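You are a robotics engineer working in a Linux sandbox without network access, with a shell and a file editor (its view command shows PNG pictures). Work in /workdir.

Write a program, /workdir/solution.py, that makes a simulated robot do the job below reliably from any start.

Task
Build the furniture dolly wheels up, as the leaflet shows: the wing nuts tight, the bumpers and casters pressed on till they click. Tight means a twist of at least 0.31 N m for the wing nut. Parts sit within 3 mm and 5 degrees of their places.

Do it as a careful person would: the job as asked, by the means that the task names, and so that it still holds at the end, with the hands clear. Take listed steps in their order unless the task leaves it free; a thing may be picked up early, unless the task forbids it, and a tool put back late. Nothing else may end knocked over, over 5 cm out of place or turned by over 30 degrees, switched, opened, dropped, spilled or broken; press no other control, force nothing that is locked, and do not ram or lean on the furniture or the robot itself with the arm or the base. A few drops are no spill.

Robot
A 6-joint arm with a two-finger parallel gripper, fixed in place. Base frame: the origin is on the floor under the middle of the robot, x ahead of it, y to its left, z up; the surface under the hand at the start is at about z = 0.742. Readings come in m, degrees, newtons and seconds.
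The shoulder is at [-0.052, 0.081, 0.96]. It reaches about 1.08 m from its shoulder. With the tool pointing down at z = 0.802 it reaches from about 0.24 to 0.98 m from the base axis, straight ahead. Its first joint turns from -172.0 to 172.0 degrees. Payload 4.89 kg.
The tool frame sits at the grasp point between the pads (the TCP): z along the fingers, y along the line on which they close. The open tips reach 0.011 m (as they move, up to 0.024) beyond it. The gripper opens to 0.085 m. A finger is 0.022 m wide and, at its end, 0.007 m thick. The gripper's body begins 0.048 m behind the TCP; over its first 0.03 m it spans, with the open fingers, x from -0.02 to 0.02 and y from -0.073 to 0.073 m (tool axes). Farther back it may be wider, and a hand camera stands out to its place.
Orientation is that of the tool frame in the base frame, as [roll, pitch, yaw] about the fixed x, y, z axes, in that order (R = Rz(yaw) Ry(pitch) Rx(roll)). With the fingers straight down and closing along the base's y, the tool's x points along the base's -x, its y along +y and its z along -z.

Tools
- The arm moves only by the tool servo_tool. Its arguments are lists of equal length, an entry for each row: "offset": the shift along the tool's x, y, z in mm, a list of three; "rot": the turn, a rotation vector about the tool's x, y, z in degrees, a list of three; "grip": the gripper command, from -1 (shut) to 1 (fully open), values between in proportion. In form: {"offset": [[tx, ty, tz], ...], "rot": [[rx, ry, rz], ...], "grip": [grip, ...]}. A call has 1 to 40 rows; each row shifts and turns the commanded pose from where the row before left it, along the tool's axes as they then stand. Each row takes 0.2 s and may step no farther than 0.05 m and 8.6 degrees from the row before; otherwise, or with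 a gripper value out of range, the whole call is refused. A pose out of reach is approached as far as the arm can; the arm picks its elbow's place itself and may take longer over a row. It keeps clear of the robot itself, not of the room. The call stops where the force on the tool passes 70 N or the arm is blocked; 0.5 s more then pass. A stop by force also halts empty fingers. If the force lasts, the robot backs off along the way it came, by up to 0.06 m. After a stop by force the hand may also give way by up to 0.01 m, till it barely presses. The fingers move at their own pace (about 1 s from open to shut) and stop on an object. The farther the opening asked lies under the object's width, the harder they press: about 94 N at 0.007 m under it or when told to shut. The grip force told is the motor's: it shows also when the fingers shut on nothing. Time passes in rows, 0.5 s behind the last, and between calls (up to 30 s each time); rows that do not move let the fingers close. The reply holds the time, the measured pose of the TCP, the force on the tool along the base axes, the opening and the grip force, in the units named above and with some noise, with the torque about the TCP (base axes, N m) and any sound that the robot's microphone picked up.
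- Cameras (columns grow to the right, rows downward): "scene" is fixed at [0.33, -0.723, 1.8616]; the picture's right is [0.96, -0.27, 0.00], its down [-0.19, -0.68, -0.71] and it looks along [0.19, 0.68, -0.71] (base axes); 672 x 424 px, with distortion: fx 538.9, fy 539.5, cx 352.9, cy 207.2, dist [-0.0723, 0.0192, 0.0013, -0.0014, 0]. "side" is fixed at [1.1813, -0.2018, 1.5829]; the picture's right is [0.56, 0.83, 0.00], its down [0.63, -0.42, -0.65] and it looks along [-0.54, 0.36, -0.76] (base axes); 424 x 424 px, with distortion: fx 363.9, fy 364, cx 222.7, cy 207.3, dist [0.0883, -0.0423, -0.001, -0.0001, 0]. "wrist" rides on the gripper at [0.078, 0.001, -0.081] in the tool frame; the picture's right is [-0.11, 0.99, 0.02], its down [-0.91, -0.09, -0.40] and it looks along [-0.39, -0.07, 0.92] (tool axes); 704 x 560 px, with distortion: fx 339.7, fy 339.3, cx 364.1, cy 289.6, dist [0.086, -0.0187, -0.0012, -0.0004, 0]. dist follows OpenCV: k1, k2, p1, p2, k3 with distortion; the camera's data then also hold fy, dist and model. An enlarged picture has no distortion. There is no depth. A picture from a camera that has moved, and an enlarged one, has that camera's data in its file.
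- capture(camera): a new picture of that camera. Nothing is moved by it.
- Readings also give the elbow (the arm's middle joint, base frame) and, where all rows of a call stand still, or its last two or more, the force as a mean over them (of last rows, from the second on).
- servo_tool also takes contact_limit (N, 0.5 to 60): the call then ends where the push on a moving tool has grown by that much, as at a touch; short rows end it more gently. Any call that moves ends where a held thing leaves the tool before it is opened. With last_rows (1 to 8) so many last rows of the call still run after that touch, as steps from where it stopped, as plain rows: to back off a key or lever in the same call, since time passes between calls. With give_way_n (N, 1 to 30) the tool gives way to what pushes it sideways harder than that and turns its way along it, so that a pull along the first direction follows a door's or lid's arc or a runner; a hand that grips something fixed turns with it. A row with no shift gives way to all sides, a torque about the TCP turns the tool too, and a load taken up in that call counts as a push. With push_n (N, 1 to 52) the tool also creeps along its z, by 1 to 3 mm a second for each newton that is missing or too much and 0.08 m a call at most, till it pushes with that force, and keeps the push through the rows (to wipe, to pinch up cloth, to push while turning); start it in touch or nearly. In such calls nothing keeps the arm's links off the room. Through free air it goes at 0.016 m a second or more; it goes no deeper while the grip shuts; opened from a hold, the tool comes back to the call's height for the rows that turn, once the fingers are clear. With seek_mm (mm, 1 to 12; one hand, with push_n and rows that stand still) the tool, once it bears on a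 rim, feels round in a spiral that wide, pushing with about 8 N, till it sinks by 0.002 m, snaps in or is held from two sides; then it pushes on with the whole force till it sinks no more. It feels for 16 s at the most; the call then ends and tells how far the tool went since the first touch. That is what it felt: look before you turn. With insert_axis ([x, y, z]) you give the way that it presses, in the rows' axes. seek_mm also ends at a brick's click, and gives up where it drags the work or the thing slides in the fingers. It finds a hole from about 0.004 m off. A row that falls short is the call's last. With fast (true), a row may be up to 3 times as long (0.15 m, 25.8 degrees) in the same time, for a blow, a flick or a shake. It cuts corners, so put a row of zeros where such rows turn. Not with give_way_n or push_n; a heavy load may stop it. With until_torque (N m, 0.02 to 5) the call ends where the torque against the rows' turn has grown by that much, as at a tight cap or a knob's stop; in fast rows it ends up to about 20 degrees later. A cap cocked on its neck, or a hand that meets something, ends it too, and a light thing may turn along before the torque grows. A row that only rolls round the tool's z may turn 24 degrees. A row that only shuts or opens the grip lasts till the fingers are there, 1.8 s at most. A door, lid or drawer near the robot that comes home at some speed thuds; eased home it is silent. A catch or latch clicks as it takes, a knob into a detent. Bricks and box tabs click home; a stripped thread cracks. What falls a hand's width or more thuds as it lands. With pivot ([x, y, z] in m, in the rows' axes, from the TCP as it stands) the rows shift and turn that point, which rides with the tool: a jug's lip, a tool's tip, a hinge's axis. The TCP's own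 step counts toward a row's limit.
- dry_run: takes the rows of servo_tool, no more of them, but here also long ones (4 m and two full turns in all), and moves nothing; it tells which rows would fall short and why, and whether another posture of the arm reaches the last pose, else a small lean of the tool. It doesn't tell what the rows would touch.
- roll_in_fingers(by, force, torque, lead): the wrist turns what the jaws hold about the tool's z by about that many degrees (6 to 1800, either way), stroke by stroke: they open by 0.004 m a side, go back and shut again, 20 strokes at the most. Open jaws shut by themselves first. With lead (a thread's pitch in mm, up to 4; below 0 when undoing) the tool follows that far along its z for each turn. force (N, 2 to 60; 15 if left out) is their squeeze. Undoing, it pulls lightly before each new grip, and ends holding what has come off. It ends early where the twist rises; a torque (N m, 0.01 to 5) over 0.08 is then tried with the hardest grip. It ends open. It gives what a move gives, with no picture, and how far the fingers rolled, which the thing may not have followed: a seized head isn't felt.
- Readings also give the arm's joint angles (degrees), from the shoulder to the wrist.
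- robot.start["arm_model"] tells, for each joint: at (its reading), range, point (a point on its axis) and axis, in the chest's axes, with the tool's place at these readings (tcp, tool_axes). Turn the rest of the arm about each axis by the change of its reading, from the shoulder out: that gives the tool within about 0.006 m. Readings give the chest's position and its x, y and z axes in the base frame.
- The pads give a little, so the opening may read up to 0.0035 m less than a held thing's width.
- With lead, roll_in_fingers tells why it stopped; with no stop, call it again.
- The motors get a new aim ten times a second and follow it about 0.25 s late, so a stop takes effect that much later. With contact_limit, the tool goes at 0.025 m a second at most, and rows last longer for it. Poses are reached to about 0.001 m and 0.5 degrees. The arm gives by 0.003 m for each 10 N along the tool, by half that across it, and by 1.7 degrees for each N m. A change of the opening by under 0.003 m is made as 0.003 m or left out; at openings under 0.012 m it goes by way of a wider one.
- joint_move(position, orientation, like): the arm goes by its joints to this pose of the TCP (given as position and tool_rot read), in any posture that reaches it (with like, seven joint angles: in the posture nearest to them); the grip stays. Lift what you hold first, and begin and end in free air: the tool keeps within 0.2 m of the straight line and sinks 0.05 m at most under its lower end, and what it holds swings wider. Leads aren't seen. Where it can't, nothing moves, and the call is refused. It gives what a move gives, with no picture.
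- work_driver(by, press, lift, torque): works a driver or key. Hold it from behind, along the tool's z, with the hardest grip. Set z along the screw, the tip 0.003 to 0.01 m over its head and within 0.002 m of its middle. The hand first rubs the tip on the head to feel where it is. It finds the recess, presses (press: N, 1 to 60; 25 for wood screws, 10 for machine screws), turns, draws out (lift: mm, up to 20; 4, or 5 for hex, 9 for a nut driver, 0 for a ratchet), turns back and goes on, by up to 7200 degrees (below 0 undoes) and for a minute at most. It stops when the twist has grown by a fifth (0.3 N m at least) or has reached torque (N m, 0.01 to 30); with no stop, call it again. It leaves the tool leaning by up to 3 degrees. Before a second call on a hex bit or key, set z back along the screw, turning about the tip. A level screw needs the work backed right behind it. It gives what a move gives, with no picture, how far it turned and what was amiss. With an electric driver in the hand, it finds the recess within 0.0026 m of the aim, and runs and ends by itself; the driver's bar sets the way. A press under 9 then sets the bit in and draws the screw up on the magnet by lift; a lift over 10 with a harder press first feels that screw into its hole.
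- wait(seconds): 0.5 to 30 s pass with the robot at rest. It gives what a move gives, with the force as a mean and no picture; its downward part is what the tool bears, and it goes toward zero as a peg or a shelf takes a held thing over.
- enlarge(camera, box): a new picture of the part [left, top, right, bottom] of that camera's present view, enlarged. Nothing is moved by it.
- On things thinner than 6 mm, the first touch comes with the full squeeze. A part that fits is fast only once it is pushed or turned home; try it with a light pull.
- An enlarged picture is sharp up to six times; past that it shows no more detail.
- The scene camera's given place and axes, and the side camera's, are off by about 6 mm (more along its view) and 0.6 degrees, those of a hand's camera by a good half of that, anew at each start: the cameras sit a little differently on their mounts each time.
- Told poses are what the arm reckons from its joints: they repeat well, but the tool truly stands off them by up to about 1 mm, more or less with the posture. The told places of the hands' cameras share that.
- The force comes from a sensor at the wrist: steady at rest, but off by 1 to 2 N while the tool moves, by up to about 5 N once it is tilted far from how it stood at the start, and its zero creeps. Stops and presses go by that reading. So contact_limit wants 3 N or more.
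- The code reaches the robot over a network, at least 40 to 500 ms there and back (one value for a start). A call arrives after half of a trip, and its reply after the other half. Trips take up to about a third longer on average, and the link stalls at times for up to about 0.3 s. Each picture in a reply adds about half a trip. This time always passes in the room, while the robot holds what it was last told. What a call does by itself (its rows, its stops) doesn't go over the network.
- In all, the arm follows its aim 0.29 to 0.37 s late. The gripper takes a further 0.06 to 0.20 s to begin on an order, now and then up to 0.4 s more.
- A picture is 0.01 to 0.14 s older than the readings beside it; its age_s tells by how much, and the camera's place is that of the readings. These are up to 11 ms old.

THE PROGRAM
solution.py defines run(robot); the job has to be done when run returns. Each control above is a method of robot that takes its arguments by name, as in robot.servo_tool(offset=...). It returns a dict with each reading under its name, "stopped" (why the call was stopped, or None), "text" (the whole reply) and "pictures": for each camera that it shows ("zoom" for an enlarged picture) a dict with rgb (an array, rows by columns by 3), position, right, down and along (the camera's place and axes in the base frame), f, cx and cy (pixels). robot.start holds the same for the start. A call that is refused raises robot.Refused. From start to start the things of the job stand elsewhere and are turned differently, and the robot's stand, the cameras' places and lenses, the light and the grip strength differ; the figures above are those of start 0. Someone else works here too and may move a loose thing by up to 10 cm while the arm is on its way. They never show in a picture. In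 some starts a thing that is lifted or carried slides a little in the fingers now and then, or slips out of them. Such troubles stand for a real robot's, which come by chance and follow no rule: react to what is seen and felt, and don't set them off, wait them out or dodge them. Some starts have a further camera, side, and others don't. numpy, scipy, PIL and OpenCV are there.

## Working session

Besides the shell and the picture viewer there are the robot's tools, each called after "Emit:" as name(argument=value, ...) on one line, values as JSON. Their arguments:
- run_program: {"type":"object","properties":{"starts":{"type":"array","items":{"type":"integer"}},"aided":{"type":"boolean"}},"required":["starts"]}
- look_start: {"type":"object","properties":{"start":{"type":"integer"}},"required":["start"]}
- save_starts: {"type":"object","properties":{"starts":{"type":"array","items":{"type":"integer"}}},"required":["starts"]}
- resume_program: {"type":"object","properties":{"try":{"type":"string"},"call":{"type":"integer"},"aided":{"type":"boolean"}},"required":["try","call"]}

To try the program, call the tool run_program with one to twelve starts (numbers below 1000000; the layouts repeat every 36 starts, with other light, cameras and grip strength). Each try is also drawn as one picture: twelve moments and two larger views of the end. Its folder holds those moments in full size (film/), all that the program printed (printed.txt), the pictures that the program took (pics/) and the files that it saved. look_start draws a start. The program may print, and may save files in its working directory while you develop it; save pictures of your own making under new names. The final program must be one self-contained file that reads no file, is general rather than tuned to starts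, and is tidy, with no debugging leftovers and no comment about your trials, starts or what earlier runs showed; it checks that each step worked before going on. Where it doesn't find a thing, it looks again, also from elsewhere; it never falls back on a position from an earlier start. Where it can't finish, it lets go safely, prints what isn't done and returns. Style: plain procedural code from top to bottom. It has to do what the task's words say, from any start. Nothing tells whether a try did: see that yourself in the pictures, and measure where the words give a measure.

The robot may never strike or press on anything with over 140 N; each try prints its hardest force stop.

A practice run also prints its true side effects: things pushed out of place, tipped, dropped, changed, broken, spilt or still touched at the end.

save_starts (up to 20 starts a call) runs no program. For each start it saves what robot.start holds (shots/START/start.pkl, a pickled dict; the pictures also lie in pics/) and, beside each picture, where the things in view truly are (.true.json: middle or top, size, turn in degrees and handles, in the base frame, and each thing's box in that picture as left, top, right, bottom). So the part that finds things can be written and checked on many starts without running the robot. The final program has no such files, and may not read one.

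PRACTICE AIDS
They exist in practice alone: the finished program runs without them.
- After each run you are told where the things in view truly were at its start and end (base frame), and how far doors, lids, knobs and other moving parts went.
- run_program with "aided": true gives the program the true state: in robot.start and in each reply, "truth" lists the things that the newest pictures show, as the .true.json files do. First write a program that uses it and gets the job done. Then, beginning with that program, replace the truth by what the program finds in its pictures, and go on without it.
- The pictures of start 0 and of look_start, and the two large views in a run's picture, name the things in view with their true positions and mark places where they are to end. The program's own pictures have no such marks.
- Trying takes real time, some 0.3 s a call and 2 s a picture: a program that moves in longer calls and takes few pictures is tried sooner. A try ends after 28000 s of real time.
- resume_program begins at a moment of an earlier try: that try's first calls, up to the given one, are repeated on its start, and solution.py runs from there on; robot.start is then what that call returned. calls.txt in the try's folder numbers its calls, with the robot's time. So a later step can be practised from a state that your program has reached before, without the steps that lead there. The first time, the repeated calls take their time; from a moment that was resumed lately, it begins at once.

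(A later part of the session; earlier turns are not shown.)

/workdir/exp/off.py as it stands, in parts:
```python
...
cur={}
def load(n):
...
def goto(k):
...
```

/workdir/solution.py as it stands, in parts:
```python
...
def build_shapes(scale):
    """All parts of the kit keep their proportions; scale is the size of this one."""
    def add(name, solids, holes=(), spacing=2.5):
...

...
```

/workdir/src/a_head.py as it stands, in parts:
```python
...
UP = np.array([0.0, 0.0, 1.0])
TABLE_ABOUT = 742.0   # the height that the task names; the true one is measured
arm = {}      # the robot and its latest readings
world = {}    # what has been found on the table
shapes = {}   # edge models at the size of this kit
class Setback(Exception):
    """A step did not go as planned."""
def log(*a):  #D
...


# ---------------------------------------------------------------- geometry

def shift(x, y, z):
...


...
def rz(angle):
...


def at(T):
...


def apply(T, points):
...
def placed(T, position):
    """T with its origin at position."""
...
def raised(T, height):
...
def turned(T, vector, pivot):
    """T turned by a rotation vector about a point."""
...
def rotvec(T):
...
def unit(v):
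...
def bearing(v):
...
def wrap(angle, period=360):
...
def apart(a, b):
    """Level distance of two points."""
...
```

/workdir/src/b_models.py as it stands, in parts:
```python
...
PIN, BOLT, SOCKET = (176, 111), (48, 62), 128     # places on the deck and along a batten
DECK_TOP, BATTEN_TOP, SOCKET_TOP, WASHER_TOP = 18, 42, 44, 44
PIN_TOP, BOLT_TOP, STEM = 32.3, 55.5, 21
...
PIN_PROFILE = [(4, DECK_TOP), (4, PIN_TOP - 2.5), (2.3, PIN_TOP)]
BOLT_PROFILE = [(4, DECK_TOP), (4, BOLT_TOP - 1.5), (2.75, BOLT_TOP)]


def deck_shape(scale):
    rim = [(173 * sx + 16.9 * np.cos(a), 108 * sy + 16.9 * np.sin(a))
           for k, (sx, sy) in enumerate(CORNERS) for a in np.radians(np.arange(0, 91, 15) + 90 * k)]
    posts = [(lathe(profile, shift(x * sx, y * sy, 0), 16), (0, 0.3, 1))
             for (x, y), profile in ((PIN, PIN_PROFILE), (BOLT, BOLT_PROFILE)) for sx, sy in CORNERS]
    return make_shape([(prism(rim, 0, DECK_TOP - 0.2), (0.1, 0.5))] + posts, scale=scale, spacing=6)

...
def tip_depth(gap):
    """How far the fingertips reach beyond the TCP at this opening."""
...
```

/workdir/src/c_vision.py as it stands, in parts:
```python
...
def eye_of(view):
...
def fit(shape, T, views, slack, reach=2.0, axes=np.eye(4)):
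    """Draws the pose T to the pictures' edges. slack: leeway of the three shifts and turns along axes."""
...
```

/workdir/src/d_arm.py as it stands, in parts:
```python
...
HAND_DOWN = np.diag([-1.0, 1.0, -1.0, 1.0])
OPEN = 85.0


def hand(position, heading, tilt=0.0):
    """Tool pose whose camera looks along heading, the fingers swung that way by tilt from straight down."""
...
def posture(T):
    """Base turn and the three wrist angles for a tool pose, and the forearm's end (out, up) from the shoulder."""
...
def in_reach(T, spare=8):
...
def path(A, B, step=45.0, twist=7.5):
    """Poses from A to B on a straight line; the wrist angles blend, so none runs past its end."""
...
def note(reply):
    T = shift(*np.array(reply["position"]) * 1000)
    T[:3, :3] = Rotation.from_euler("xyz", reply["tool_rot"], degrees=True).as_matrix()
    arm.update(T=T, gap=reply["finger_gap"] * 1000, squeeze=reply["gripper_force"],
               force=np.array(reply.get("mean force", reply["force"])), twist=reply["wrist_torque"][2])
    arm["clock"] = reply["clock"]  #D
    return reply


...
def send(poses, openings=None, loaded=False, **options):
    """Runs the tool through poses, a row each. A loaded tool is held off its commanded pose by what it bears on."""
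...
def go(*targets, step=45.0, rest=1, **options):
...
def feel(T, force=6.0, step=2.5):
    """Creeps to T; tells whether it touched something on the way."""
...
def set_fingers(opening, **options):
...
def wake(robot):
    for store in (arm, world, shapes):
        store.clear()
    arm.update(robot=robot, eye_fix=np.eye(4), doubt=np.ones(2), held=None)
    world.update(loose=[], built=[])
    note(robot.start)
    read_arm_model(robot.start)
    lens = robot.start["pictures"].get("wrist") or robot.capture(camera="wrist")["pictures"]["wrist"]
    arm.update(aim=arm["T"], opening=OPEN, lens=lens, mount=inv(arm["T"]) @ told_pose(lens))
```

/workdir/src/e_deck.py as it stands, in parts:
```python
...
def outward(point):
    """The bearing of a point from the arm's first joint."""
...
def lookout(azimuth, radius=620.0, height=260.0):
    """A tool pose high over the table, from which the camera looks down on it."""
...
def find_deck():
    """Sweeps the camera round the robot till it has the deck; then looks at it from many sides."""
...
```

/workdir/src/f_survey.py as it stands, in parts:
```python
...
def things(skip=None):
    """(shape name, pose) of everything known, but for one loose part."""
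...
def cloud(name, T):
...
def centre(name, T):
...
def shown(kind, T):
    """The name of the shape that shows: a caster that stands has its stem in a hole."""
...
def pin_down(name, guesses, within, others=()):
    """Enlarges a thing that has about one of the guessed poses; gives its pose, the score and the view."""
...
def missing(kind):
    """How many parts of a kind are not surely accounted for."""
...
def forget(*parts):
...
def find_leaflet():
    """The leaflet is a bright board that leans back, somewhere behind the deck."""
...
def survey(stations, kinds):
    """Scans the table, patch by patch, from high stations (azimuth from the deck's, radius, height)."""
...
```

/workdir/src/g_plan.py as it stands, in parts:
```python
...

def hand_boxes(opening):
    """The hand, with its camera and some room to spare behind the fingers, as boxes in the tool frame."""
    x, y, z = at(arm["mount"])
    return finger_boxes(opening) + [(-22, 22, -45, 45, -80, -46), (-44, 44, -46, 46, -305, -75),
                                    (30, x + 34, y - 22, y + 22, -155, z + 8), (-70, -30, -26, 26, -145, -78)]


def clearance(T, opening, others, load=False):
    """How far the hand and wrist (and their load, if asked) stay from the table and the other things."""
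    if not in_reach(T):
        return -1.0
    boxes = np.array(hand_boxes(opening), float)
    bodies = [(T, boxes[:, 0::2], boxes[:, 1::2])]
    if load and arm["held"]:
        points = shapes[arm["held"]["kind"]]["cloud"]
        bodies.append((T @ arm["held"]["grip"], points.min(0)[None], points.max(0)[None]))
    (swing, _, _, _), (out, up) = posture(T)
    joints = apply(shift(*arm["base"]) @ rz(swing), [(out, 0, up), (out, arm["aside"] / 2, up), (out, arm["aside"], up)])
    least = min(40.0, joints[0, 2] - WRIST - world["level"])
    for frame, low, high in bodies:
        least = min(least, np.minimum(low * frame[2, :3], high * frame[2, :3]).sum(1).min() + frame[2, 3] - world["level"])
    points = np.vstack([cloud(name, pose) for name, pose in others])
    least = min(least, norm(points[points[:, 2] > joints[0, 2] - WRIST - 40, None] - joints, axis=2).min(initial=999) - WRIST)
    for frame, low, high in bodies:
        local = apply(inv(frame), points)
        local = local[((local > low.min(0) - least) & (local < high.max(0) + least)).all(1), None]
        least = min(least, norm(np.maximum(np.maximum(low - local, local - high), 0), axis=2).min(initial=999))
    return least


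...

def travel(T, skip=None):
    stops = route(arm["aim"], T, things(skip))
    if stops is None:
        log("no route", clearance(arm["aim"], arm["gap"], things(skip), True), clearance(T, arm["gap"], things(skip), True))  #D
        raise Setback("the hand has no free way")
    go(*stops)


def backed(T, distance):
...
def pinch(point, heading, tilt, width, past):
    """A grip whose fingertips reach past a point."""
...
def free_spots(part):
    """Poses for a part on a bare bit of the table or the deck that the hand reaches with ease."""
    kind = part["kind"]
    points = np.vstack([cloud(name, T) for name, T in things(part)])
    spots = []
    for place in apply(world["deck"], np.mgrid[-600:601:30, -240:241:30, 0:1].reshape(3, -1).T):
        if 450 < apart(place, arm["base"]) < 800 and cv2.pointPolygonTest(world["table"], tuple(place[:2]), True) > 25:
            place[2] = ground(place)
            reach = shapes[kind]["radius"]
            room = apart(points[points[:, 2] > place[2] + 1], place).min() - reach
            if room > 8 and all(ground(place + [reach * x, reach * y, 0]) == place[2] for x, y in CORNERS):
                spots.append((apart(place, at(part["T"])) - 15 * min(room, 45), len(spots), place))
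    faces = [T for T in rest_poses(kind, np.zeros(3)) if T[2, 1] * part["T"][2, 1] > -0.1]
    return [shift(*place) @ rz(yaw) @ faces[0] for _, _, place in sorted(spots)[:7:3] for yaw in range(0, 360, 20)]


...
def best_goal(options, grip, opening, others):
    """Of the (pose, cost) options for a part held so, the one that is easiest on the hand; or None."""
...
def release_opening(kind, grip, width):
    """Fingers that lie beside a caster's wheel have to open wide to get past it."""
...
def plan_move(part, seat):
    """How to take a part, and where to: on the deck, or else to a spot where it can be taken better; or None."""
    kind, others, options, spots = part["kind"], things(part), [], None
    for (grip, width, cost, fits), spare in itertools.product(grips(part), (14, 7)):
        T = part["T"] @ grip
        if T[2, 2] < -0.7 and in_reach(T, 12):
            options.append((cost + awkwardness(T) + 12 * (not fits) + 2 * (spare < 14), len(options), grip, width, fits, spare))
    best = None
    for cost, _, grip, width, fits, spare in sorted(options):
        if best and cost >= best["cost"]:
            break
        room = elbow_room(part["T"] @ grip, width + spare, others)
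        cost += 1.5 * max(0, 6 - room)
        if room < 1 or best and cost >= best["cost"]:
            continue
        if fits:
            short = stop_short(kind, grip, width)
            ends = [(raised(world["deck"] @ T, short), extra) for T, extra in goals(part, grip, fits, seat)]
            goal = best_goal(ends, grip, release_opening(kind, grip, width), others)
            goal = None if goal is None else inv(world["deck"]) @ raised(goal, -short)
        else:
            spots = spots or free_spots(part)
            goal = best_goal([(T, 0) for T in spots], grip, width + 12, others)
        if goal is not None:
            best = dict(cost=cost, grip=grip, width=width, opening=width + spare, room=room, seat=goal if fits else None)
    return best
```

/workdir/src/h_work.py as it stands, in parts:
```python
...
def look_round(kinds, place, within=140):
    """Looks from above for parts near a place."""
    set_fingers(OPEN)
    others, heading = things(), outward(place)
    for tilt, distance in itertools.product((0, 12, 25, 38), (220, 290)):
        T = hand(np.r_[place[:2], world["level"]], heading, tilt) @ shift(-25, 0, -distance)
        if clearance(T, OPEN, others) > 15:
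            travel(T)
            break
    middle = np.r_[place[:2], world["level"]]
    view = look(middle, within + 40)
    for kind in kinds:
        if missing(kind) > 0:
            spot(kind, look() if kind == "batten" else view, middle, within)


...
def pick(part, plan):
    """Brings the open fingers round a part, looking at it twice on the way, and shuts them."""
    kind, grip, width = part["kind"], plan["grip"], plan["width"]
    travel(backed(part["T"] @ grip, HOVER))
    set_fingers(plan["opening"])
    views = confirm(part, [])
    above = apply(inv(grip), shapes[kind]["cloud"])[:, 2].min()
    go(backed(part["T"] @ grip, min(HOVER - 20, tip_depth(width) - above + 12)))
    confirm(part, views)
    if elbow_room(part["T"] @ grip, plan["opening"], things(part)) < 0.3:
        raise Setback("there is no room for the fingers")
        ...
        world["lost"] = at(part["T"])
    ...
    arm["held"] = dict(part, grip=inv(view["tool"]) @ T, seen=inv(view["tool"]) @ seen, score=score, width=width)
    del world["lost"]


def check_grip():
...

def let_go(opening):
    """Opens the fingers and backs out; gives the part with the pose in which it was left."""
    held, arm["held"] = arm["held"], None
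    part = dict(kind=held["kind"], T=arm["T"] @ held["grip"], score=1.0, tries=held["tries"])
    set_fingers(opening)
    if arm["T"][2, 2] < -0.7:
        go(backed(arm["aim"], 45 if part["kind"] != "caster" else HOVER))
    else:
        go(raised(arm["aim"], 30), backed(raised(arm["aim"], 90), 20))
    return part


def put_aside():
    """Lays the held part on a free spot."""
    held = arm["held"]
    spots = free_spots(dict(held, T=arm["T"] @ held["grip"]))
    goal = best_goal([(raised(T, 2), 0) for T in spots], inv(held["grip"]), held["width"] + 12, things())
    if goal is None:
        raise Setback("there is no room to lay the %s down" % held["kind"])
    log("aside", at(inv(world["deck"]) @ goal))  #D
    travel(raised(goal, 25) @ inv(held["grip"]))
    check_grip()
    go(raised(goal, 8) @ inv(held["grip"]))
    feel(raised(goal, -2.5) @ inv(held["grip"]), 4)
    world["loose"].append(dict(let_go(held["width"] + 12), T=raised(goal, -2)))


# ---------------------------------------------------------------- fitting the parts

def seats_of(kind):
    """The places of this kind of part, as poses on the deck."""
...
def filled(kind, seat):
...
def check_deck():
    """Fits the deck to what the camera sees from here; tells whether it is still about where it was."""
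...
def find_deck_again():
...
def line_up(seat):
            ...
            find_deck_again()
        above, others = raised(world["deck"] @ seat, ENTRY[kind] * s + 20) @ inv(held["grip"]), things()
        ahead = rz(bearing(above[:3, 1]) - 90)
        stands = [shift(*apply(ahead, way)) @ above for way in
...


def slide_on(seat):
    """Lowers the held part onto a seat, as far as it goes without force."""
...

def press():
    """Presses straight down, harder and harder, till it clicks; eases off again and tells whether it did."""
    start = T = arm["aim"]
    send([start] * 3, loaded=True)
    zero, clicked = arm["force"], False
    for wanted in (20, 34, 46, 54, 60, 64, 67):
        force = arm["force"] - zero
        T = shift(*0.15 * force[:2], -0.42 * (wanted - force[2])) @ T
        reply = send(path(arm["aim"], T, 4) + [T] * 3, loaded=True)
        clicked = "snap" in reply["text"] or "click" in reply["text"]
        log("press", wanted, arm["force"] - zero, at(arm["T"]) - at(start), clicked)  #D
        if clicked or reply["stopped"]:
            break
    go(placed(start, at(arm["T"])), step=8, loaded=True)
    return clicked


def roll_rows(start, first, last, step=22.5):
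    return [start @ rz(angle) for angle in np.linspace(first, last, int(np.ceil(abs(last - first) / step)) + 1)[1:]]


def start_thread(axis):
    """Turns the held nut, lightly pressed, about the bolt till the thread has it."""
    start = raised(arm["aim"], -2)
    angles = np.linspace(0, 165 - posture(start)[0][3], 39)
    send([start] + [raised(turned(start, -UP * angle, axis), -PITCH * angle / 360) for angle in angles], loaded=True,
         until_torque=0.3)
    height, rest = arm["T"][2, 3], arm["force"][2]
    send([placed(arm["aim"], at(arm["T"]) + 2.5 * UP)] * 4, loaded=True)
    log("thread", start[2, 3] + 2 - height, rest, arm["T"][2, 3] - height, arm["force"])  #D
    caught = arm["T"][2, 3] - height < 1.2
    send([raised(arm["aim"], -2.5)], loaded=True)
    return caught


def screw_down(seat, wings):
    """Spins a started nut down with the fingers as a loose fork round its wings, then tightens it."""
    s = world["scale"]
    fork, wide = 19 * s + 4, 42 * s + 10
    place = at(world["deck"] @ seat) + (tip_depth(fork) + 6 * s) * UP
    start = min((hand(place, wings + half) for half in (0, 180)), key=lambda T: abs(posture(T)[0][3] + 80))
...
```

View /workdir/runs/011_start0/pics/195_zoom.png

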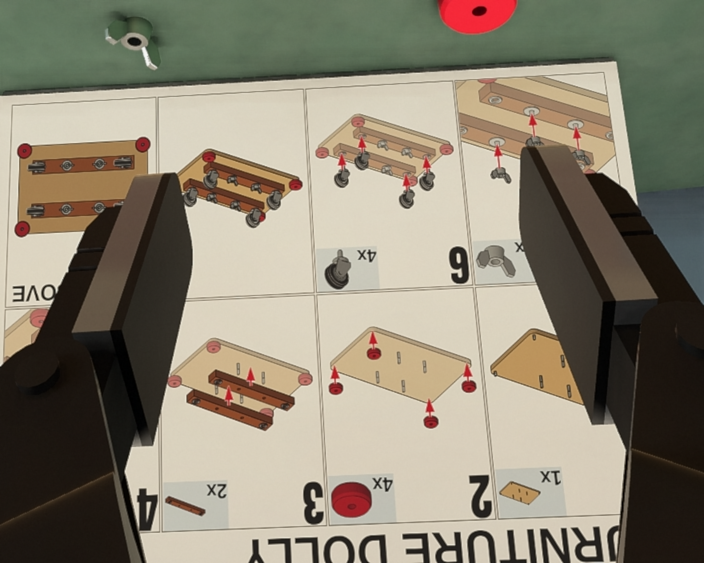

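```bash
cd /workdir && python3 - <<'EOF'
import re
def sub(path, old, new, count=1):
    s=open(path).read(); assert old in s, (path, old); open(path,'w').write(s.replace(old,new,count))
sub('src/b_models.py','''BOLT_PROFILE = [(4, DECK_TOP), (4, BOLT_TOP - 1.5), (2.75, BOLT_TOP)]
''','''BOLT_PROFILE = [(4, DECK_TOP), (4, BOLT_TOP - 1.5), (2.75, BOLT_TOP)]
# The parts in the leaflet's order, with their places on the deck; and how far over its place each first meets it.
SEATS = {"bumper": [(x, y, DECK_TOP) for x in (PIN[0], -PIN[0]) for y in (PIN[1], -PIN[1])],
         "batten": [(0, y, DECK_TOP) for y in (BOLT[1], -BOLT[1])],
         "washer": [(x, y, BATTEN_TOP) for x in (-BOLT[0], BOLT[0]) for y in (BOLT[1], -BOLT[1])],
         "nut": [(x, y, WASHER_TOP) for x in (-BOLT[0], BOLT[0]) for y in (BOLT[1], -BOLT[1])],
         "caster": [(x, y, SOCKET_TOP) for x in (SOCKET, -SOCKET) for y in (BOLT[1], -BOLT[1])]}
ENTRY = {"bumper": 14.3, "batten": 37.5, "washer": 13.5, "nut": 11.5, "caster": STEM}
''')
sub('src/a_head.py','''arm = {} ''','''TIGHT = 0.31          # N m; the nuts get well over this
SURE, LIKELY = 0.62, 0.52     # shares of a shape's edges that a picture has to bear out
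arm = {} ''')
sub('src/d_arm.py','''OPEN = 85.0
''','''OPEN = 85.0
HOVER = 70.0    # the hand looks at a part from this far behind its grip
WRIST = 68.0    # radius of the wrist's housings
''')
sub('src/d_arm.py','''    arm["clock"] = reply["clock"]  #D
''','''    arm["clicks"] += any(line.startswith("heard") and ("snap" in line or "click" in line)
                         for line in reply["text"].splitlines())
    arm["clock"] = reply["clock"]  #D
''')
sub('src/d_arm.py','doubt=np.ones(2), held=None)','doubt=np.ones(2), held=None, clicks=0)')

s=open('src/g_plan.py').read()
a=s.index('def clearance'); b=s.index('def travel')
s=s[:a]+'''def clearance(T, opening, others, load=False, floor=0.0):
    """How far the hand and wrist (and their load, if asked) stay from the other things and from a floor over the table."""
    if not in_reach(T):
        return -1.0
    boxes = np.array(hand_boxes(opening), float)
    bodies = [(T, boxes[:, 0::2], boxes[:, 1::2])]
    if load and arm["held"]:
        points = shapes[arm["held"]["kind"]]["cloud"]
        bodies.append((T @ arm["held"]["grip"], points.min(0)[None], points.max(0)[None]))
    (swing, _, _, _), (out, up) = posture(T)
    joints = apply(shift(*arm["base"]) @ rz(swing), [(out, 0, up), (out, arm["aside"] / 2, up), (out, arm["aside"], up)])
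    lowest = [np.minimum(low * frame[2, :3], high * frame[2, :3]).sum(1).min() + frame[2, 3] for frame, low, high in bodies]
    lowest = min(joints[0, 2] - WRIST, *lowest)
    least = min(40.0, lowest - world["level"] - floor)
    points = others[others[:, 2] > lowest - least]
    least = min(least, norm(points[points[:, 2] > joints[0, 2] - WRIST - 40, None] - joints, axis=2).min(initial=999) - WRIST)
    for frame, low, high in bodies:
        local = apply(inv(frame), points)
        local = local[((local > low.min(0) - least) & (local < high.max(0) + least)).all(1), None]
        least = min(least, norm(np.maximum(np.maximum(low - local, local - high), 0), axis=2).min(initial=999))
    return least


def drawn_in(T, distance):
    """T brought toward the robot by a distance, and further if it is out of reach."""
    inward = -unit((at(T) - arm["base"]) * [1, 1, 0])
    poses = [shift(*(distance + more) * inward) @ T for more in range(0, 200, 5)]
    return next((P for P in poses if in_reach(P)), poses[0])


def route(A, B, others):
    """The lowest way from A to B that clears the things, as a list of stops; or None.

    Between its ends it stays higher than loose parts reach, as they may have been moved.
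    """
    ends = [(end, 0.7 * clearance(end, arm["gap"], others, True)) for end in (A, B)]

    def free(T, wanted):
        close = [room for end, room in ends if apart(at(T), at(end)) < 15 and norm((T - end)[:3, :3]) < 0.1]
        floor = 0 if min(apart(at(T), at(A)), apart(at(T), at(B))) < 40 else 28
        return clearance(T, arm["gap"], others, True, floor) > max(0, min([wanted] + close))

    ways = sorted(itertools.product((0, 120), (-999, 0, 25, 55, 90, 140, 220, 320)), key=sum)
    for wanted, (inward, rise) in itertools.product((14, 5), ways):
        height = min(max(A[2, 3], B[2, 3]) + rise, max(A[2, 3], B[2, 3], world["level"] + 400))
        first, last = (raised(T, max(0, height - T[2, 3])) for T in (A, B))
        stops = [drawn_in(first, 0), drawn_in(first, inward), drawn_in(last, inward), drawn_in(last, 0), B]
        stops = [T for before, T in zip([A] + stops, stops) if norm(T - before) > 1e-6] or [B]
        if all(free(T, wanted) for before, stop in zip([A] + stops, stops) for T in path(before, stop, 15, 5)):
            return stops
    return None


'''+s[b:]
s=s.replace('''def travel(T, skip=None):
    stops = route(arm["aim"], T, things(skip))
    if stops is None:
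        log("no route", clearance(arm["aim"], arm["gap"], things(skip), True), clearance(T, arm["gap"], things(skip), True))  #D
''','''def travel(T):
    stops = route(arm["aim"], T, obstacles())
    if stops is None:
        log("no route", clearance(arm["aim"], arm["gap"], obstacles(), True), clearance(T, arm["gap"], obstacles(), True))  #D
''')
s=s.replace('''def hand_boxes(opening):''','''def obstacles(skip=None):
    """Points all over everything known, but for one loose part."""
    return np.vstack([cloud(name, T) for name, T in things(skip)])


def hand_boxes(opening):''')
s=s.replace('''    points = np.vstack([cloud(name, T) for name, T in things(part)])
    spots = []''','''    points, spots = obstacles(part), []''')
s=s.replace('''part["kind"], things(part), [], None''','''part["kind"], obstacles(part), [], None''')
open('src/g_plan.py','w').write(s)

s=open('src/h_work.py').read()
s=s.replace('others, heading = things(), outward(place)','others, heading = obstacles(), outward(place)')
s=s.replace('plan["opening"], things(part)) < 0.3','plan["opening"], obstacles(part)) < 0.3')
s=s.replace('@ inv(held["grip"]), things()\n','@ inv(held["grip"]), obstacles()\n')
s=s.replace('''    del world["lost"]
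''','''    del world["lost"]
    go(raised(arm["aim"], 22 + STEM * (shown(kind, T) != kind)), step=15)
''')
s=s.replace('"""Brings the open fingers round a part, looking at it twice on the way, and shuts them."""','"""Brings the open fingers round a part, looking at it twice on the way, shuts them and lifts it."""')
a=s.index('def let_go'); b=s.index('# ---------------------------------------------------------------- fitting the parts')
s=s[:a]+'''def let_go(opening):
    """Opens the fingers and backs out."""
    arm["held"] = None
    set_fingers(opening)
    if arm["T"][2, 2] < -0.7:
        go(backed(arm["aim"], HOVER))
    else:
        go(raised(arm["aim"], 30), backed(raised(arm["aim"], 90), 20))


def put_aside():
    """Lays the held part on a free spot and looks how it has come to lie."""
    held = arm["held"]
    spots = free_spots(dict(held, T=arm["T"] @ held["grip"]))
    goal = best_goal([(raised(T, 2), 0) for T in spots], inv(held["grip"]), held["width"] + 12, obstacles())
    if goal is None:
        raise Setback("there is no room to lay the %s down" % held["kind"])
    log("aside", at(inv(world["deck"]) @ goal))  #D
    travel(raised(goal, 30) @ inv(held["grip"]))
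    feel(raised(goal, -2.5) @ inv(held["grip"]), 4, 4)
    let_go(held["width"] + 12)
    look_round([held["kind"]], at(goal), 60)


'''+s[b:]
a=s.index('def press():')
s=s[:a]+'''def press():
    """Presses straight down, harder and harder, till it clicks; eases off again and tells whether it did."""
    start = T = arm["aim"]
    clicks = arm["clicks"]
    send([start] * 3, loaded=True)
    zero = arm["force"]
    for wanted in (22, 34, 46, 54, 60, 64, 67):
        force = arm["force"] - zero
        T = shift(*0.15 * force[:2], -0.42 * (wanted - force[2])) @ T
        reply = send(path(arm["aim"], T, 4) + [T] * 3, loaded=True)
        log("press", wanted, arm["force"] - zero, at(arm["T"]) - at(start), arm["clicks"] - clicks)  #D
        if arm["clicks"] > clicks or reply["stopped"]:
            break
    go(placed(start, at(arm["T"])), step=8, loaded=True)
    return arm["clicks"] > clicks


def press_bumper(T):
    """Presses on a bumper that sits on its pin, with the shut fingertips."""
    top = hand(at(T) + (16 * world["scale"] + tip_depth(0)) * UP, outward(at(T)))
    set_fingers(0)
    go(raised(top, 20))
    return feel(raised(top, -4), 5) and press()


def press_caster(T):
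    """Takes a caster that stands loose in its socket by the fork, turns it along the batten and presses it home."""
    s = world["scale"]
    home = placed(world["deck"], at(T))
    by_fork = [pinch(np.array([5, 0, 28]) * s, heading, 0, 28 * s, 10) for heading in (0, 180)]
    grip = min(by_fork, key=lambda G: max(abs(wrist_roll(P @ G)) for P in (T, home)))
    travel(backed(T @ grip, HOVER))
    set_fingers(28 * s + 16)
    if feel(T @ grip, 6, 5) and norm(at(arm["T"]) - at(T @ grip)) > 2.5:
        raise Setback("the fingers met something beside the caster")
    set_fingers(0)
    if not -4 < arm["gap"] - 28 * s < 3:
        raise Setback("the fingers did not shut on the caster")
    rough = wrist_roll(T @ grip) - wrist_roll(home @ grip)
    angle = rough + wrap(rotvec(home @ grip @ inv(arm["aim"]))[2] - rough)
    send([turned(arm["aim"], a * UP, at(T)) for a in np.linspace(0, angle, int(abs(angle) / 7) + 2)])
    clicked = press()
    set_fingers(28 * s + 16)
    return clicked


def wrist_roll(T):
    return posture(T)[0][3]


def rolled(T, roll):
    return T @ rz(roll - wrist_roll(T))


def roll_rows(roll):
    """Rows that only roll the wrist, to this angle."""
    way = roll - wrist_roll(arm["aim"])
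    return [arm["aim"] @ rz(angle) for angle in np.linspace(0, way, int(abs(way) / 23) + 2)[1:]]


def start_thread():
    """Turns the held nut, lightly pressed, about the bolt, so that the thread takes it."""
    start, axis = raised(arm["aim"], -2), at(arm["T"] @ arm["held"]["grip"])
    way = min(165 - wrist_roll(start), 200)
    angles = np.linspace(0, way, int(abs(way) / 7) + 2)
    send([raised(turned(start, -UP * angle, axis), -angle / 270) for angle in angles], loaded=True, until_torque=0.3)
    log("thread", way, start[2, 3] + 2 - arm["T"][2, 3], arm["force"], arm["twist"])  #D


def screw_down(T, seat):
    """Spins a started nut down, with the fingers as a loose fork round its wings, and tightens it."""
    s = world["scale"]
    fork, wide = 19 * s + 4, 42 * s + 10
    low = hand(at(world["deck"] @ seat) + (tip_depth(fork) + 4 * s) * UP, bearing(T[:3, 0]))
    low = rolled(low, max(wrap(wrist_roll(low) + 101, 180) - 101, -160))
    go(raised(low, 45))
    set_fingers(wide)
    if feel(low, 6, 5):
        raise Setback("the fingers met something beside the nut")
    set_fingers(fork)
    for _ in range(18):
        if send(roll_rows(30), until_torque=0.2)["stopped"]:
            tight = tighten()
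            set_fingers(wide)
            return tight
        log("stroke", at(arm["T"]) - at(low), arm["force"], arm["twist"], arm["gap"], wrist_roll(arm["T"]))  #D
        rows = [arm["aim"]] + roll_rows(-160) + [rolled(low, -160)] * 2
        send(rows, [wide] * (len(rows) - 1) + [fork])
    set_fingers(wide)
    return False


def tighten():
    """Grips the nut and turns it in small steps till the twist is there, bearing down so that the deck stays put."""
    start = arm["aim"] @ rz(-3)
    send([start] * 3)
    zero, twists = arm["twist"], [0.0]
    set_fingers(0, loaded=True)
    for angle in np.arange(0, min(165 - wrist_roll(start), 120), 4):
        send([raised(start @ rz(angle), -7)] * 3, loaded=True)
        twists.append(arm["twist"] - zero)
        log("tighten", angle, wrist_roll(arm["T"]), at(arm["T"]) - at(start), arm["force"], twists[-1], arm["gap"])  #D
        if min(twists[-2:]) > 1.7 * TIGHT:
            break
    send([arm["T"]] * 2, loaded=True)
    return min(twists[-2:]) > 1.7 * TIGHT


def on_seat(kind, seat):
    """Looks down on a seat; gives the pose of the part that is on it, or None."""
    name, place = shown(kind, seat), at(world["deck"] @ seat)
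    travel(hand(place + (shapes[name]["cloud"][:, 2].max() + (130 if kind == "batten" else 55)) * UP, outward(place)))
    set_fingers(OPEN)
    if not check_deck():
        find_deck_again()
        raise Setback("the deck has moved")
    yaws = {"nut": range(0, 180, 12), "caster": range(0, 360, 10)}.get(kind, [0])
    home = raised(world["deck"] @ seat, {"nut": 4, "caster": 1, "bumper": 1}.get(kind, 0))
    others = [(other, T) for other, T in things() if apart(at(T), at(home)) > 5]
    T, score, view = pin_down(name, [home @ rz(yaw) for yaw in yaws], 5, others)
    ray = centre(name, T) - at(eye_of(view))
    T = shift(*ray * ((at(home) - at(T))[:2] @ ray[:2]) / (ray[:2] @ ray[:2])) @ T
    T, score = fit(shapes[name], T, [view], (0.3, 0.3, 3, 1, 1, 5))
    log("on seat", kind, at(T) - at(world["deck"] @ seat), rotvec(inv(home) @ T), score)  #D
    return T if score > LIKELY and apart(at(T), at(home)) < 3 and abs(T[2, 3] - home[2, 3]) < 8 else None


def fasten(kind, seat, fast=False):
    """Makes a part that has been put on a seat fast, and lists it as built once it is seen there; tells whether it is."""
    for _ in range(4):
        T = on_seat(kind, seat)
        if T is None:
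            return False
        if (fast or kind in ("batten", "washer")) and T[2, 3] - (world["deck"] @ seat)[2, 3] < 3:
            world["built"].append((kind, placed(inv(world["deck"]) @ T, at(seat))))
            return True
        if kind == "bumper":
            fast = press_bumper(T)
        elif kind == "nut":
            fast = screw_down(T, seat)
        elif kind == "caster":
            fast = press_caster(T)
        go(backed(arm["aim"], HOVER))
    raise Setback("the %s does not go home" % kind)
'''
open('src/h_work.py','w').write(s)

open('src/i_main.py','w').write('''

# ---------------------------------------------------------------- the job

NEAR_STATIONS = [(azimuth, 620, 260) for azimuth in (-33, 0, 33)]
MORE_STATIONS = ([(azimuth, 800, 130) for azimuth in (-48, -24, 0, 24, 48)]
                 + [(azimuth, 560, 130) for azimuth in (45, 15, -15, -45)])


def next_move(kind, seat):
    """The part to take next and the plan for it; looks again where none is known."""
    for stations in ([], NEAR_STATIONS, MORE_STATIONS):
        if stations and missing(kind) > 0:
            survey(stations, [kind])
        parts = [part for part in world["loose"] if part["kind"] == kind]
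        for part in sorted(parts, key=lambda p: (p["tries"], p["score"] < SURE, p["T"][2, 2] < 0.98, apart(at(p["T"]), arm["base"]))):
            plan = plan_move(part, seat)
            log("plan", kind, at(inv(world["deck"]) @ part["T"]), plan and (round(plan["cost"], 1), round(plan["room"], 1), posture(part["T"] @ plan["grip"])[0].round().tolist(), plan["seat"] is not None and posture(world["deck"] @ plan["seat"] @ plan["grip"])[0].round().tolist()))  #D
            if plan:
                return part, plan
    raise Setback("no %s is found that the hand can take" % kind)


def mount(kind, seat):
    """One attempt to fill a seat; a part that lies badly is only moved to where it can be taken better."""
    if "tried" in world:
        done = fasten(kind, world["tried"])
        del world["tried"]
        if done:
            return
    if "lost" in world:
        look_round([kind], world.pop("lost"))
    part, plan = next_move(kind, seat)
    part["tries"] += 1
    pick(part, plan)
    if plan["seat"] is None:
        put_aside()
        return
    seat = world["tried"] = plan["seat"]
    slide_on(seat)
    fast = kind == "caster" and plan["grip"][2, 2] < -0.99 and press()
    let_go(release_opening(kind, plan["grip"], plan["width"]))
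    done = fasten(kind, seat, fast)
    del world["tried"]
    if not done:
        world["lost"] = at(world["deck"] @ seat)
        raise Setback("the %s has not stayed on its place" % kind)


def free_hand():
    """After a setback: lays down what is still held and brings the open hand into free air."""
    if arm["held"] and arm["gap"] > arm["opening"] + 1.5:
        try:
            put_aside()
            return
        except Setback:
            if arm["held"] and arm["gap"] > arm["opening"] + 1.5:
                arm["held"] = None
                feel(placed(arm["aim"], np.r_[at(arm["aim"])[:2], world["level"] + 25]), 4, 5)
            world["lost"] = at(arm["T"])
    if arm["held"]:
        arm["held"], world["lost"] = None, at(arm["T"])
    set_fingers(arm["gap"] + 12)
    if clearance(arm["aim"], OPEN, obstacles(), floor=30) < 30:
        feel(drawn_in(raised(arm["aim"], HOVER), 0), 15, 5)


def build():
    if not find_deck():
        raise Setback("the deck is not to be seen")
    find_leaflet()
    for stations in (NEAR_STATIONS, MORE_STATIONS):
        if any(missing(kind) > 0 for kind in SEATS):
            survey(stations, list(SEATS))
    world["table"] = cv2.convexHull(obstacles()[:, :2].astype(np.float32))
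    for kind in SEATS:
        for attempts in itertools.count():
            seats = [seat for seat in seats_of(kind) if not filled(kind, seat)]
            if not seats:
                break
            if attempts >= 24:
                raise Setback("too many attempts with the %ss" % kind)
            checkpoint()  #D
            try:
                mount(kind, seats[0])
            except Setback as setback:
                print("Trying again: %s." % setback)
                free_hand()


def run(robot):
    wake(robot)
    try:
        build()
    except (Setback, robot.Refused) as setback:
        print("Giving up: %s." % setback)
    try:
        if "deck" in world:
            free_hand()
            travel(lookout(outward(at(world["deck"])), 500, 150))
    except (Setback, robot.Refused) as setback:
        print("The hand stays where it is: %s." % setback)
    left = ["%d x %s" % (count, kind) for kind in SEATS
            if (count := len(SEATS[kind]) - [name for name, _ in world["built"]].count(kind))]
    print("Not done: " + ", ".join(left) + "." if left else "The dolly is built.")
''')
EOF
cat src/[a-z]_*.py > /tmp/all.py && python3 -m pyflakes /tmp/all.py 2>&1 | head; python3 --version; head -5 runs/008_start0/calls.txt; tail -3 runs/008_start0/calls.txt; ls runs/008_start0
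```

```text
python3.13: No module named pyflakes
Python 3.13.15
1 3.3 s servo_tool
2 4.9 s servo_tool
3 6.5 s servo_tool
4 8.3 s servo_tool
5 10.8 s servo_tool
144 301.5 s servo_tool
145 303.2 s servo_tool
146 303.5 s enlarge
calls.txt
film
film.png
pics
printed.txt
solution.py
```

```bash
cd /workdir && python3 - <<'EOF'
def sub(path, old, new, count=1):
    s=open(path).read(); assert old in s, (path, old); open(path,'w').write(s.replace(old,new,count))
sub('src/i_main.py','''    fast = kind == "caster"''','''    if kind == "nut":
        start_thread()
    fast = kind == "caster"''')
s=open('src/a_head.py').read()
a=s.index('def log'); b=s.index('# ---------------------------------------------------------------- geometry')
open('src/a_head.py','w').write(s[:a]+s[b:])
open('debug.py','w').write('''

import pickle, time, builtins, traceback
RESUME = None
DBG = dict(calls=0, file=None, t0=time.time())
def log(*a):
    np.set_printoptions(precision=1, suppress=True, linewidth=200)
    if DBG["file"] is None: DBG["file"] = open("log.txt", "w")
    builtins.print("%d %.0fs" % (DBG["calls"], arm.get("clock", 0)), *[round(float(x), 2) if isinstance(x, (float, np.floating)) else x for x in a], flush=True, file=DBG["file"])
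def print(*a):
    log("##", *a); builtins.print(DBG["calls"], *a, flush=True)
class Counted:
    def __init__(s, robot): s.r = robot; s.start = robot.start; s.Refused = robot.Refused
    def __getattr__(s, name):
        def call(**k):
            reply = getattr(s.r, name)(**k); DBG["calls"] += 1
            return reply
        return call
def checkpoint():
    log("checkpoint", "real %.0f cpu %.0f" % (time.time() - DBG["t0"], time.process_time()))
    pickle.dump(dict(arm={k: v for k, v in arm.items() if k != "robot"} | dict(lens=dict(arm["lens"], rgb=np.zeros(arm["lens"]["rgb"].shape[:2] + (0,)))), world=world, calls=DBG["calls"]), open("ck%d.pkl" % DBG["calls"], "wb"))
_run = run
def run(robot):
    global wake, explore
    if RESUME:
        def wake(robot):
            d = pickle.load(open(RESUME, "rb")); arm.update(d["arm"], robot=robot); world.update(d["world"]); DBG["calls"] = d["calls"]
            build_shapes(world["scale"])
        def explore(): pass
    try:
        _run(Counted(robot))
    except Exception:
        log(traceback.format_exc()); raise
    finally:
        checkpoint()
''')
sub('src/i_main.py','''def build():
    if not find_deck():''','''def explore():
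    if not find_deck():''')
sub('src/i_main.py','''astype(np.float32))
    for kind in SEATS:''','''astype(np.float32))


def build():
    for kind in SEATS:''')
sub('src/i_main.py','''        build()
''','''        explore()
        build()
''')
open('mk.sh','w').write('''#!/bin/bash
# mk.sh [checkpoint] : debug build;  mk.sh final : final build
cd /workdir
if [ "$1" = final ]; then cat src/[a-z]_*.py | grep -v '#D$' > solution.py
else cat src/[a-z]_*.py debug.py > solution.py
  [ -n "$1" ] && sed -i "s#^RESUME = None#RESUME = '/workdir/$1'#" solution.py
fi
python3 lint.py solution.py; wc -l solution.py
''')
open('lint.py','w').write('''import sys,dis,builtins,types
src=open(sys.argv[1]).read(); code=compile(src,sys.argv[1],'exec'); g={}; exec(code,g); used=set()
def walk(c):
    for i in dis.get_instructions(c):
        if i.opname in('LOAD_GLOBAL','LOAD_NAME'):
            used.add(i.argval)
            if i.argval not in g and not hasattr(builtins,i.argval): print('undefined',i.argval,'in',c.co_name)
    for k in c.co_consts:
        if isinstance(k,types.CodeType): walk(k)
walk(code); print('unused',[k for k in g if k not in used and not k.startswith('__') and k!='run'])
''')
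EOF
chmod +x mk.sh; ./mk.sh
```

```text
unused []
1596 solution.py
```

```bash
cd /workdir && cat > exp/t1.py <<'EOF'
exec(open('/workdir/exp/off.py').read())
def log(*a): pass
def set_fingers(*a,**k): pass
def travel(T): goto(int(np.argmin([norm(at(V['T'])-at(T)) for V in cur['d']['V']])))
for n in map(int,sys.argv[1:]):
    load(n); arm.update(held=None,clicks=0); world.update(loose=[],built=[]); world.pop('views',None)
    t=time.time(); survey(NEAR_STATIONS,list(SEATS)); world["table"] = cv2.convexHull(obstacles()[:, :2].astype(np.float32))
    print('start',n,'survey %.0f s'%(time.time()-t),{k:missing(k) for k in SEATS},'rack' in world,len(world['loose']))
    pickle.dump(dict(arm={k:v for k,v in arm.items() if k!='robot'},world=world),open(f'/workdir/v/w{n}.pkl','wb'))
EOF
cat > exp/t2.py <<'EOF'
exec(open('/workdir/exp/off.py').read())
def log(*a): pass
for n in sys.argv[1:]:
    d=pickle.load(open(f'/workdir/v/w{n}.pkl' if n.isdigit() else n,'rb')); arm.clear(); world.clear(); arm.update(d['arm']); world.update(d['world']); build_shapes(world['scale'])
    print('start',n)
    for kind in SEATS:
        for part in sorted([p for p in world['loose'] if p['kind']==kind],key=lambda p:(p['score']<SURE,p["T"][2, 2] < 0.98)):
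            seats=[T for T in seats_of(kind) if not filled(kind,T)]
            if not seats: break
            t=time.time(); plan=plan_move(part,seats[0]); t1=time.time()-t
            if plan is None: print(kind,at(inv(world['deck'])@part['T']),'NO PLAN'); continue
            G=part['T']@plan['grip']; arm['gap']=85; r1=route(arm['aim'],backed(G,HOVER),obstacles()); forget(part); r2=0
            S=seats[0] if plan['seat'] is None else plan['seat']
            if plan['seat'] is not None:
                arm['held']=dict(part,grip=inv(plan['grip'])); arm['gap']=plan['width']
                B=raised(world['deck']@S,ENTRY[kind]+20)@plan['grip']; r2=route(raised(G,22+21*(kind=='caster')),B,obstacles()); arm['held']=None; arm['aim']=raised(B,60)
            world['built'].append((kind,S))
            print(kind,at(inv(world['deck'])@part['T']).round(),'up%.1f'%part['T'][2,2],'cost %.1f room %.1f'%(plan['cost'],plan['room']),posture(G)[0].round(),'FETCH' if plan['seat'] is None else posture(world['deck']@S@plan['grip'])[0].round(),[r and round(max(T[2,3] for T in r)-world['level']) for r in (r1,r2)],'%.1f %.1f s'%(t1,time.time()-t-t1))
EOF
(OMP_NUM_THREADS=1 python3 exp/t1.py 0 1 2 3 4 5 & OMP_NUM_THREADS=1 python3 exp/t1.py 6 7 8 9 10 14; wait); OMP_NUM_THREADS=1 python3 exp/t2.py 0
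```

```text
start 0 survey 17 s {'bumper': 1, 'batten': 0, 'washer': 0, 'nut': 0, 'caster': 0} True 19
start 1 survey 11 s {'bumper': 0, 'batten': 0, 'washer': 0, 'nut': 0, 'caster': 0} True 19
start 2 survey 9 s {'bumper': 0, 'batten': 0, 'washer': 0, 'nut': 0, 'caster': 0} True 18
start 3 survey 20 s {'bumper': 0, 'batten': 0, 'washer': 0, 'nut': 1, 'caster': 0} True 17
start 4 survey 15 s {'bumper': 0, 'batten': 0, 'washer': 0, 'nut': 0, 'caster': 0} True 18
start 5 survey 20 s {'bumper': 0, 'batten': 0, 'washer': 0, 'nut': 0, 'caster': 1} True 17
start 6 survey 22 s {'bumper': 0, 'batten': 0, 'washer': 0, 'nut': 0, 'caster': 1} True 19
start 7 survey 13 s {'bumper': 0, 'batten': 0, 'washer': 0, 'nut': 0, 'caster': 0} True 18
start 8 survey 27 s {'bumper': 0, 'batten': 0, 'washer': 0, 'nut': 1, 'caster': 1} True 17
start 9 survey 19 s {'bumper': 0, 'batten': 0, 'washer': 0, 'nut': 4, 'caster': 0} True 17
start 10 survey 18 s {'bumper': 0, 'batten': 0, 'washer': 0, 'nut': 1, 'caster': 0} True 17
start 14 survey 24 s {'bumper': 0, 'batten': 0, 'washer': 0, 'nut': 0, 'caster': 1} True 20
start 0
bumper [-382.  301.   -0.] up1.0 cost 1.2 room 9.5 [48. 12. -1.  4.] [ 8. 11. -6. 28.] [95, 79] 0.0 0.1 s
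bumper [-447.   83.   -0.] up1.0 cost 0.0 room 9.7 [56.  0.  0. -2.] [-6.  0.  0. -0.] [94, 102] 0.0 0.1 s
bumper [-459.  -74.   -0.] up1.0 cost 0.0 room 9.7 [62.  0.  0.  4.] [35.  0.  0.  1.] [94, 77] 0.0 0.0 s
bumper [-80. 435.  -0.] up1.0 cost 3.6 room 8.9 [29. 36.  1. -1.] [37. 36. -1.  2.] [83, 80] 0.0 0.1 s
batten [-257.  -17.    0.] up1.0 cost 0.0 room 11.4 [43. -0.  0. 13.] [19.  0.  0. 75.] [97, 103] 0.0 0.0 s
batten [-357.  -10.   -0.] up1.0 cost 0.0 room 11.4 [52. -0. -0. 17.] [15.  0.  0. 71.] [97, 103] 0.0 0.0 s
washer [ 352. -153.   21.] up1.0 cost 0.0 room 13.2 [-21.   0.   0.  -1.] [23.  0.  0. -1.] [110, 151] 0.0 0.1 s
washer [343. -72.  21.] up1.0 cost 0.0 room 14.1 [-15.   0.  -0.   6.] [21.  0.  0. -3.] [110, 96] 0.0 0.1 s
washer [335.  13.  21.] up1.0 cost 0.0 room 13.7 [-9.  0. -0. 12.] [15.  0.  0.  1.] [110, 151] 0.1 0.1 s
washer [327.  94.  21.] up1.0 cost 0.0 room 11.2 [-4.  0. -0. 16.] [10.  0.  0. -4.] [110, 151] 0.1 0.1 s
nut [538.  -9.  -0.] up1.0 cost 0.2 room 7.4 [-20.   0.   0.  48.] [23.  0.  0. -1.] [96, 158] 0.0 0.1 s
nut [ 484. -159.    0.] up1.0 cost 0.4 room 7.4 [-28.   0.   0.  68.] [21.  0.  0. -3.] [96, 128] 0.0 0.1 s
nut [513. 136.  -0.] up1.0 cost 0.1 room 7.4 [-12.   0.  -0. -33.] [15.  0.  0.  1.] [96, 158] 0.0 0.1 s
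nut [139. 206.  -0.] up1.0 cost 0.2 room 7.4 [ 12.   0.  -0. -50.] [10.  0.  0. -4.] [96, 103] 0.0 0.0 s
caster [ 272. -161.   25.] up1.0 cost 0.1 room 24.4 [-17.  -0.   0.  32.] [ 8.  0.  0. 63.] [137, 129] 0.0 0.0 s
caster [256.   4.  25.] up1.0 cost 0.2 room 18.5 [-4. -0. -0. 46.] [ 1.  0.  0. 57.] [137, 129] 0.0 0.0 s
caster [248.  86.  25.] up1.0 cost 0.2 room 24.3 [ 0. -0. -0. 43.] [30.  0.  0. 86.] [137, 219] 0.0 0.1 s
caster [  25. -174.   17.] up-0.1 cost 2.4 room 13.5 [  1.   8.   8. -51.] [ 50. -79. -44.  -8.] [102, 143] 0.1 0.1 s
```

Emit:
run_program(starts=[0,2])

```text
start 0: the program ran to its end; ended at 1575 s after 1137 calls; force stops 0; side effects: none; picture: runs/014_start0/film.png
truly, at the start (base frame, m): caster batten middle [0.403, 0.501, 0.755], turned 30.0 degrees; caster batten middle [0.353, 0.588, 0.755], turned 35.0 degrees; washer middle [0.632, -0.079, 0.764], turned -31.0 degrees; washer middle [0.695, -0.026, 0.764], turned 135.0 degrees; washer middle [0.761, 0.028, 0.764], turned 120.0 degrees; washer middle [0.822, 0.08, 0.764], turned -45.0 degrees; corner bumper middle [0.243, 0.635, 0.75], turned 12.0 degrees; wing nut middle [0.701, -0.192, 0.753], turned 83.0 degrees; caster middle [0.583, -0.02, 0.781], turned -50.0 degrees; corner bumper middle [0.379, 0.713, 0.75], turned -139.0 degrees; wing nut middle [0.962, -0.05, 0.753], turned -158.0 degrees; caster middle [0.426, 0.166, 0.758], turned -37.0 degrees; corner bumper middle [0.596, 0.783, 0.75], turned 166.0 degrees; wing nut middle [0.856, -0.152, 0.753], turned 111.0 degrees; caster middle [0.711, 0.086, 0.781], turned -50.0 degrees; corner bumper middle [0.698, 0.479, 0.75], turned 132.0 degrees
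truly, at the end (base frame, m): caster batten middle [0.613, 0.333, 0.774], turned -55.0 degrees; caster batten middle [0.508, 0.26, 0.774], turned -56.0 degrees; washer middle [0.586, 0.374, 0.786], turned 11.0 degrees; washer middle [0.479, 0.302, 0.786], turned -176.0 degrees; washer middle [0.641, 0.292, 0.786], turned 155.0 degrees; washer middle [0.535, 0.219, 0.786], turned -6.0 degrees; corner bumper middle [0.758, 0.211, 0.769], turned -74.0 degrees; wing nut middle [0.585, 0.374, 0.799], turned 78.0 degrees; caster middle [0.691, 0.22, 0.802], turned -56.0 degrees; corner bumper middle [0.568, 0.081, 0.769], turned 155.0 degrees; wing nut middle [0.535, 0.219, 0.799], turned 57.0 degrees; caster middle [0.435, 0.367, 0.802], turned -56.0 degrees; corner bumper middle [0.553, 0.512, 0.769], turned 161.0 degrees; wing nut middle [0.642, 0.292, 0.799], turned 64.0 degrees; caster middle [0.584, 0.148, 0.802], turned -56.0 degrees; corner bumper middle [0.362, 0.383, 0.769], turned 137.0 degrees
533 Trying again: no bumper is found that the hand can take.
632 Trying again: the batten is not where it was seen.
1137 The dolly is built.

start 2: the program ran to its end; ended at 1098 s after 751 calls; force stops 0; side effects: none; picture: runs/014_start2/film.png
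truly, at the start (base frame, m): caster batten middle [0.351, 0.624, 0.75], turned 48.0 degrees; caster batten middle [0.312, 0.688, 0.75], turned 45.0 degrees; washer middle [0.71, 0.094, 0.758], turned -46.0 degrees; washer middle [0.772, 0.156, 0.758], turned 128.0 degrees; washer middle [0.831, 0.217, 0.758], turned -45.0 degrees; washer middle [0.893, 0.277, 0.758], turned 117.0 degrees; corner bumper middle [0.224, 0.829, 0.744], turned -152.0 degrees; wing nut middle [0.823, 0.162, 0.756], turned -58.0 degrees; caster middle [0.653, 0.15, 0.777], turned -45.0 degrees; corner bumper middle [0.148, 0.667, 0.744], turned -22.0 degrees; wing nut middle [0.992, 0.315, 0.748], turned -67.0 degrees; caster middle [0.714, 0.211, 0.777], turned -45.0 degrees; corner bumper middle [0.511, 0.829, 0.744], turned 133.0 degrees; wing nut middle [0.902, 0.045, 0.748], turned -116.0 degrees; caster middle [0.914, 0.423, 0.753], turned -125.0 degrees; corner bumper middle [0.426, 0.877, 0.744], turned 69.0 degrees
truly, at the end (base frame, m): caster batten middle [0.608, 0.493, 0.769], turned -44.0 degrees; caster batten middle [0.515, 0.397, 0.769], turned -44.0 degrees; washer middle [0.571, 0.529, 0.782], turned -16.0 degrees; washer middle [0.478, 0.432, 0.782], turned 157.0 degrees; washer middle [0.645, 0.456, 0.782], turned -15.0 degrees; washer middle [0.552, 0.36, 0.782], turned 156.0 degrees; corner bumper middle [0.613, 0.226, 0.764], turned 125.0 degrees; wing nut middle [0.477, 0.433, 0.795], turned -95.0 degrees; caster middle [0.71, 0.394, 0.798], turned -44.0 degrees; corner bumper middle [0.781, 0.397, 0.764], turned -85.0 degrees; wing nut middle [0.551, 0.36, 0.795], turned 72.0 degrees; caster middle [0.617, 0.298, 0.798], turned -44.0 degrees; corner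 bumper middle [0.341, 0.492, 0.764], turned 149.0 degrees; wing nut middle [0.645, 0.456, 0.795], turned 66.0 degrees; caster middle [0.914, 0.423, 0.753], turned -125.0 degrees; corner bumper middle [0.509, 0.663, 0.764], turned 55.0 degrees
195 Trying again: the bumper is not where it was seen.
728 Trying again: no caster is found that the hand can take.
729 Trying again: no caster is found that the hand can take.
730 Trying again: no caster is found that the hand can take.
731 Trying again: no caster is found that the hand can take.
732 Trying again: no caster is found that the hand can take.
733 Trying again: no caster is found that the hand can take.
734 Trying again: no caster is found that the hand can take.
735 Trying again: no caster is found that the hand can take.
736 Trying again: no caster is found that the hand can take.
737 Trying again: no caster is found that the hand can take.
738 Trying again: no caster is found that the hand can take.
739 Trying again: no caster is found that the hand can take.
740 Trying again: no caster is found that the hand can take.
741 Trying again: no caster is found that the hand can take.
742 Trying again: no caster is found that the hand can take.
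743 Trying again: no caster is found that the hand can take.
744 Trying again: no caster is found that the hand can take.
745 Trying again: no caster is found that the hand can take.
746 Trying again: no caster is found that the hand can take.
747 Trying again: no caster is found that the hand can take.
748 Trying again: no caster is found that the hand can take.
749 Giving up: too many attempts with the casters.
751 Not done: 1 x caster.
```

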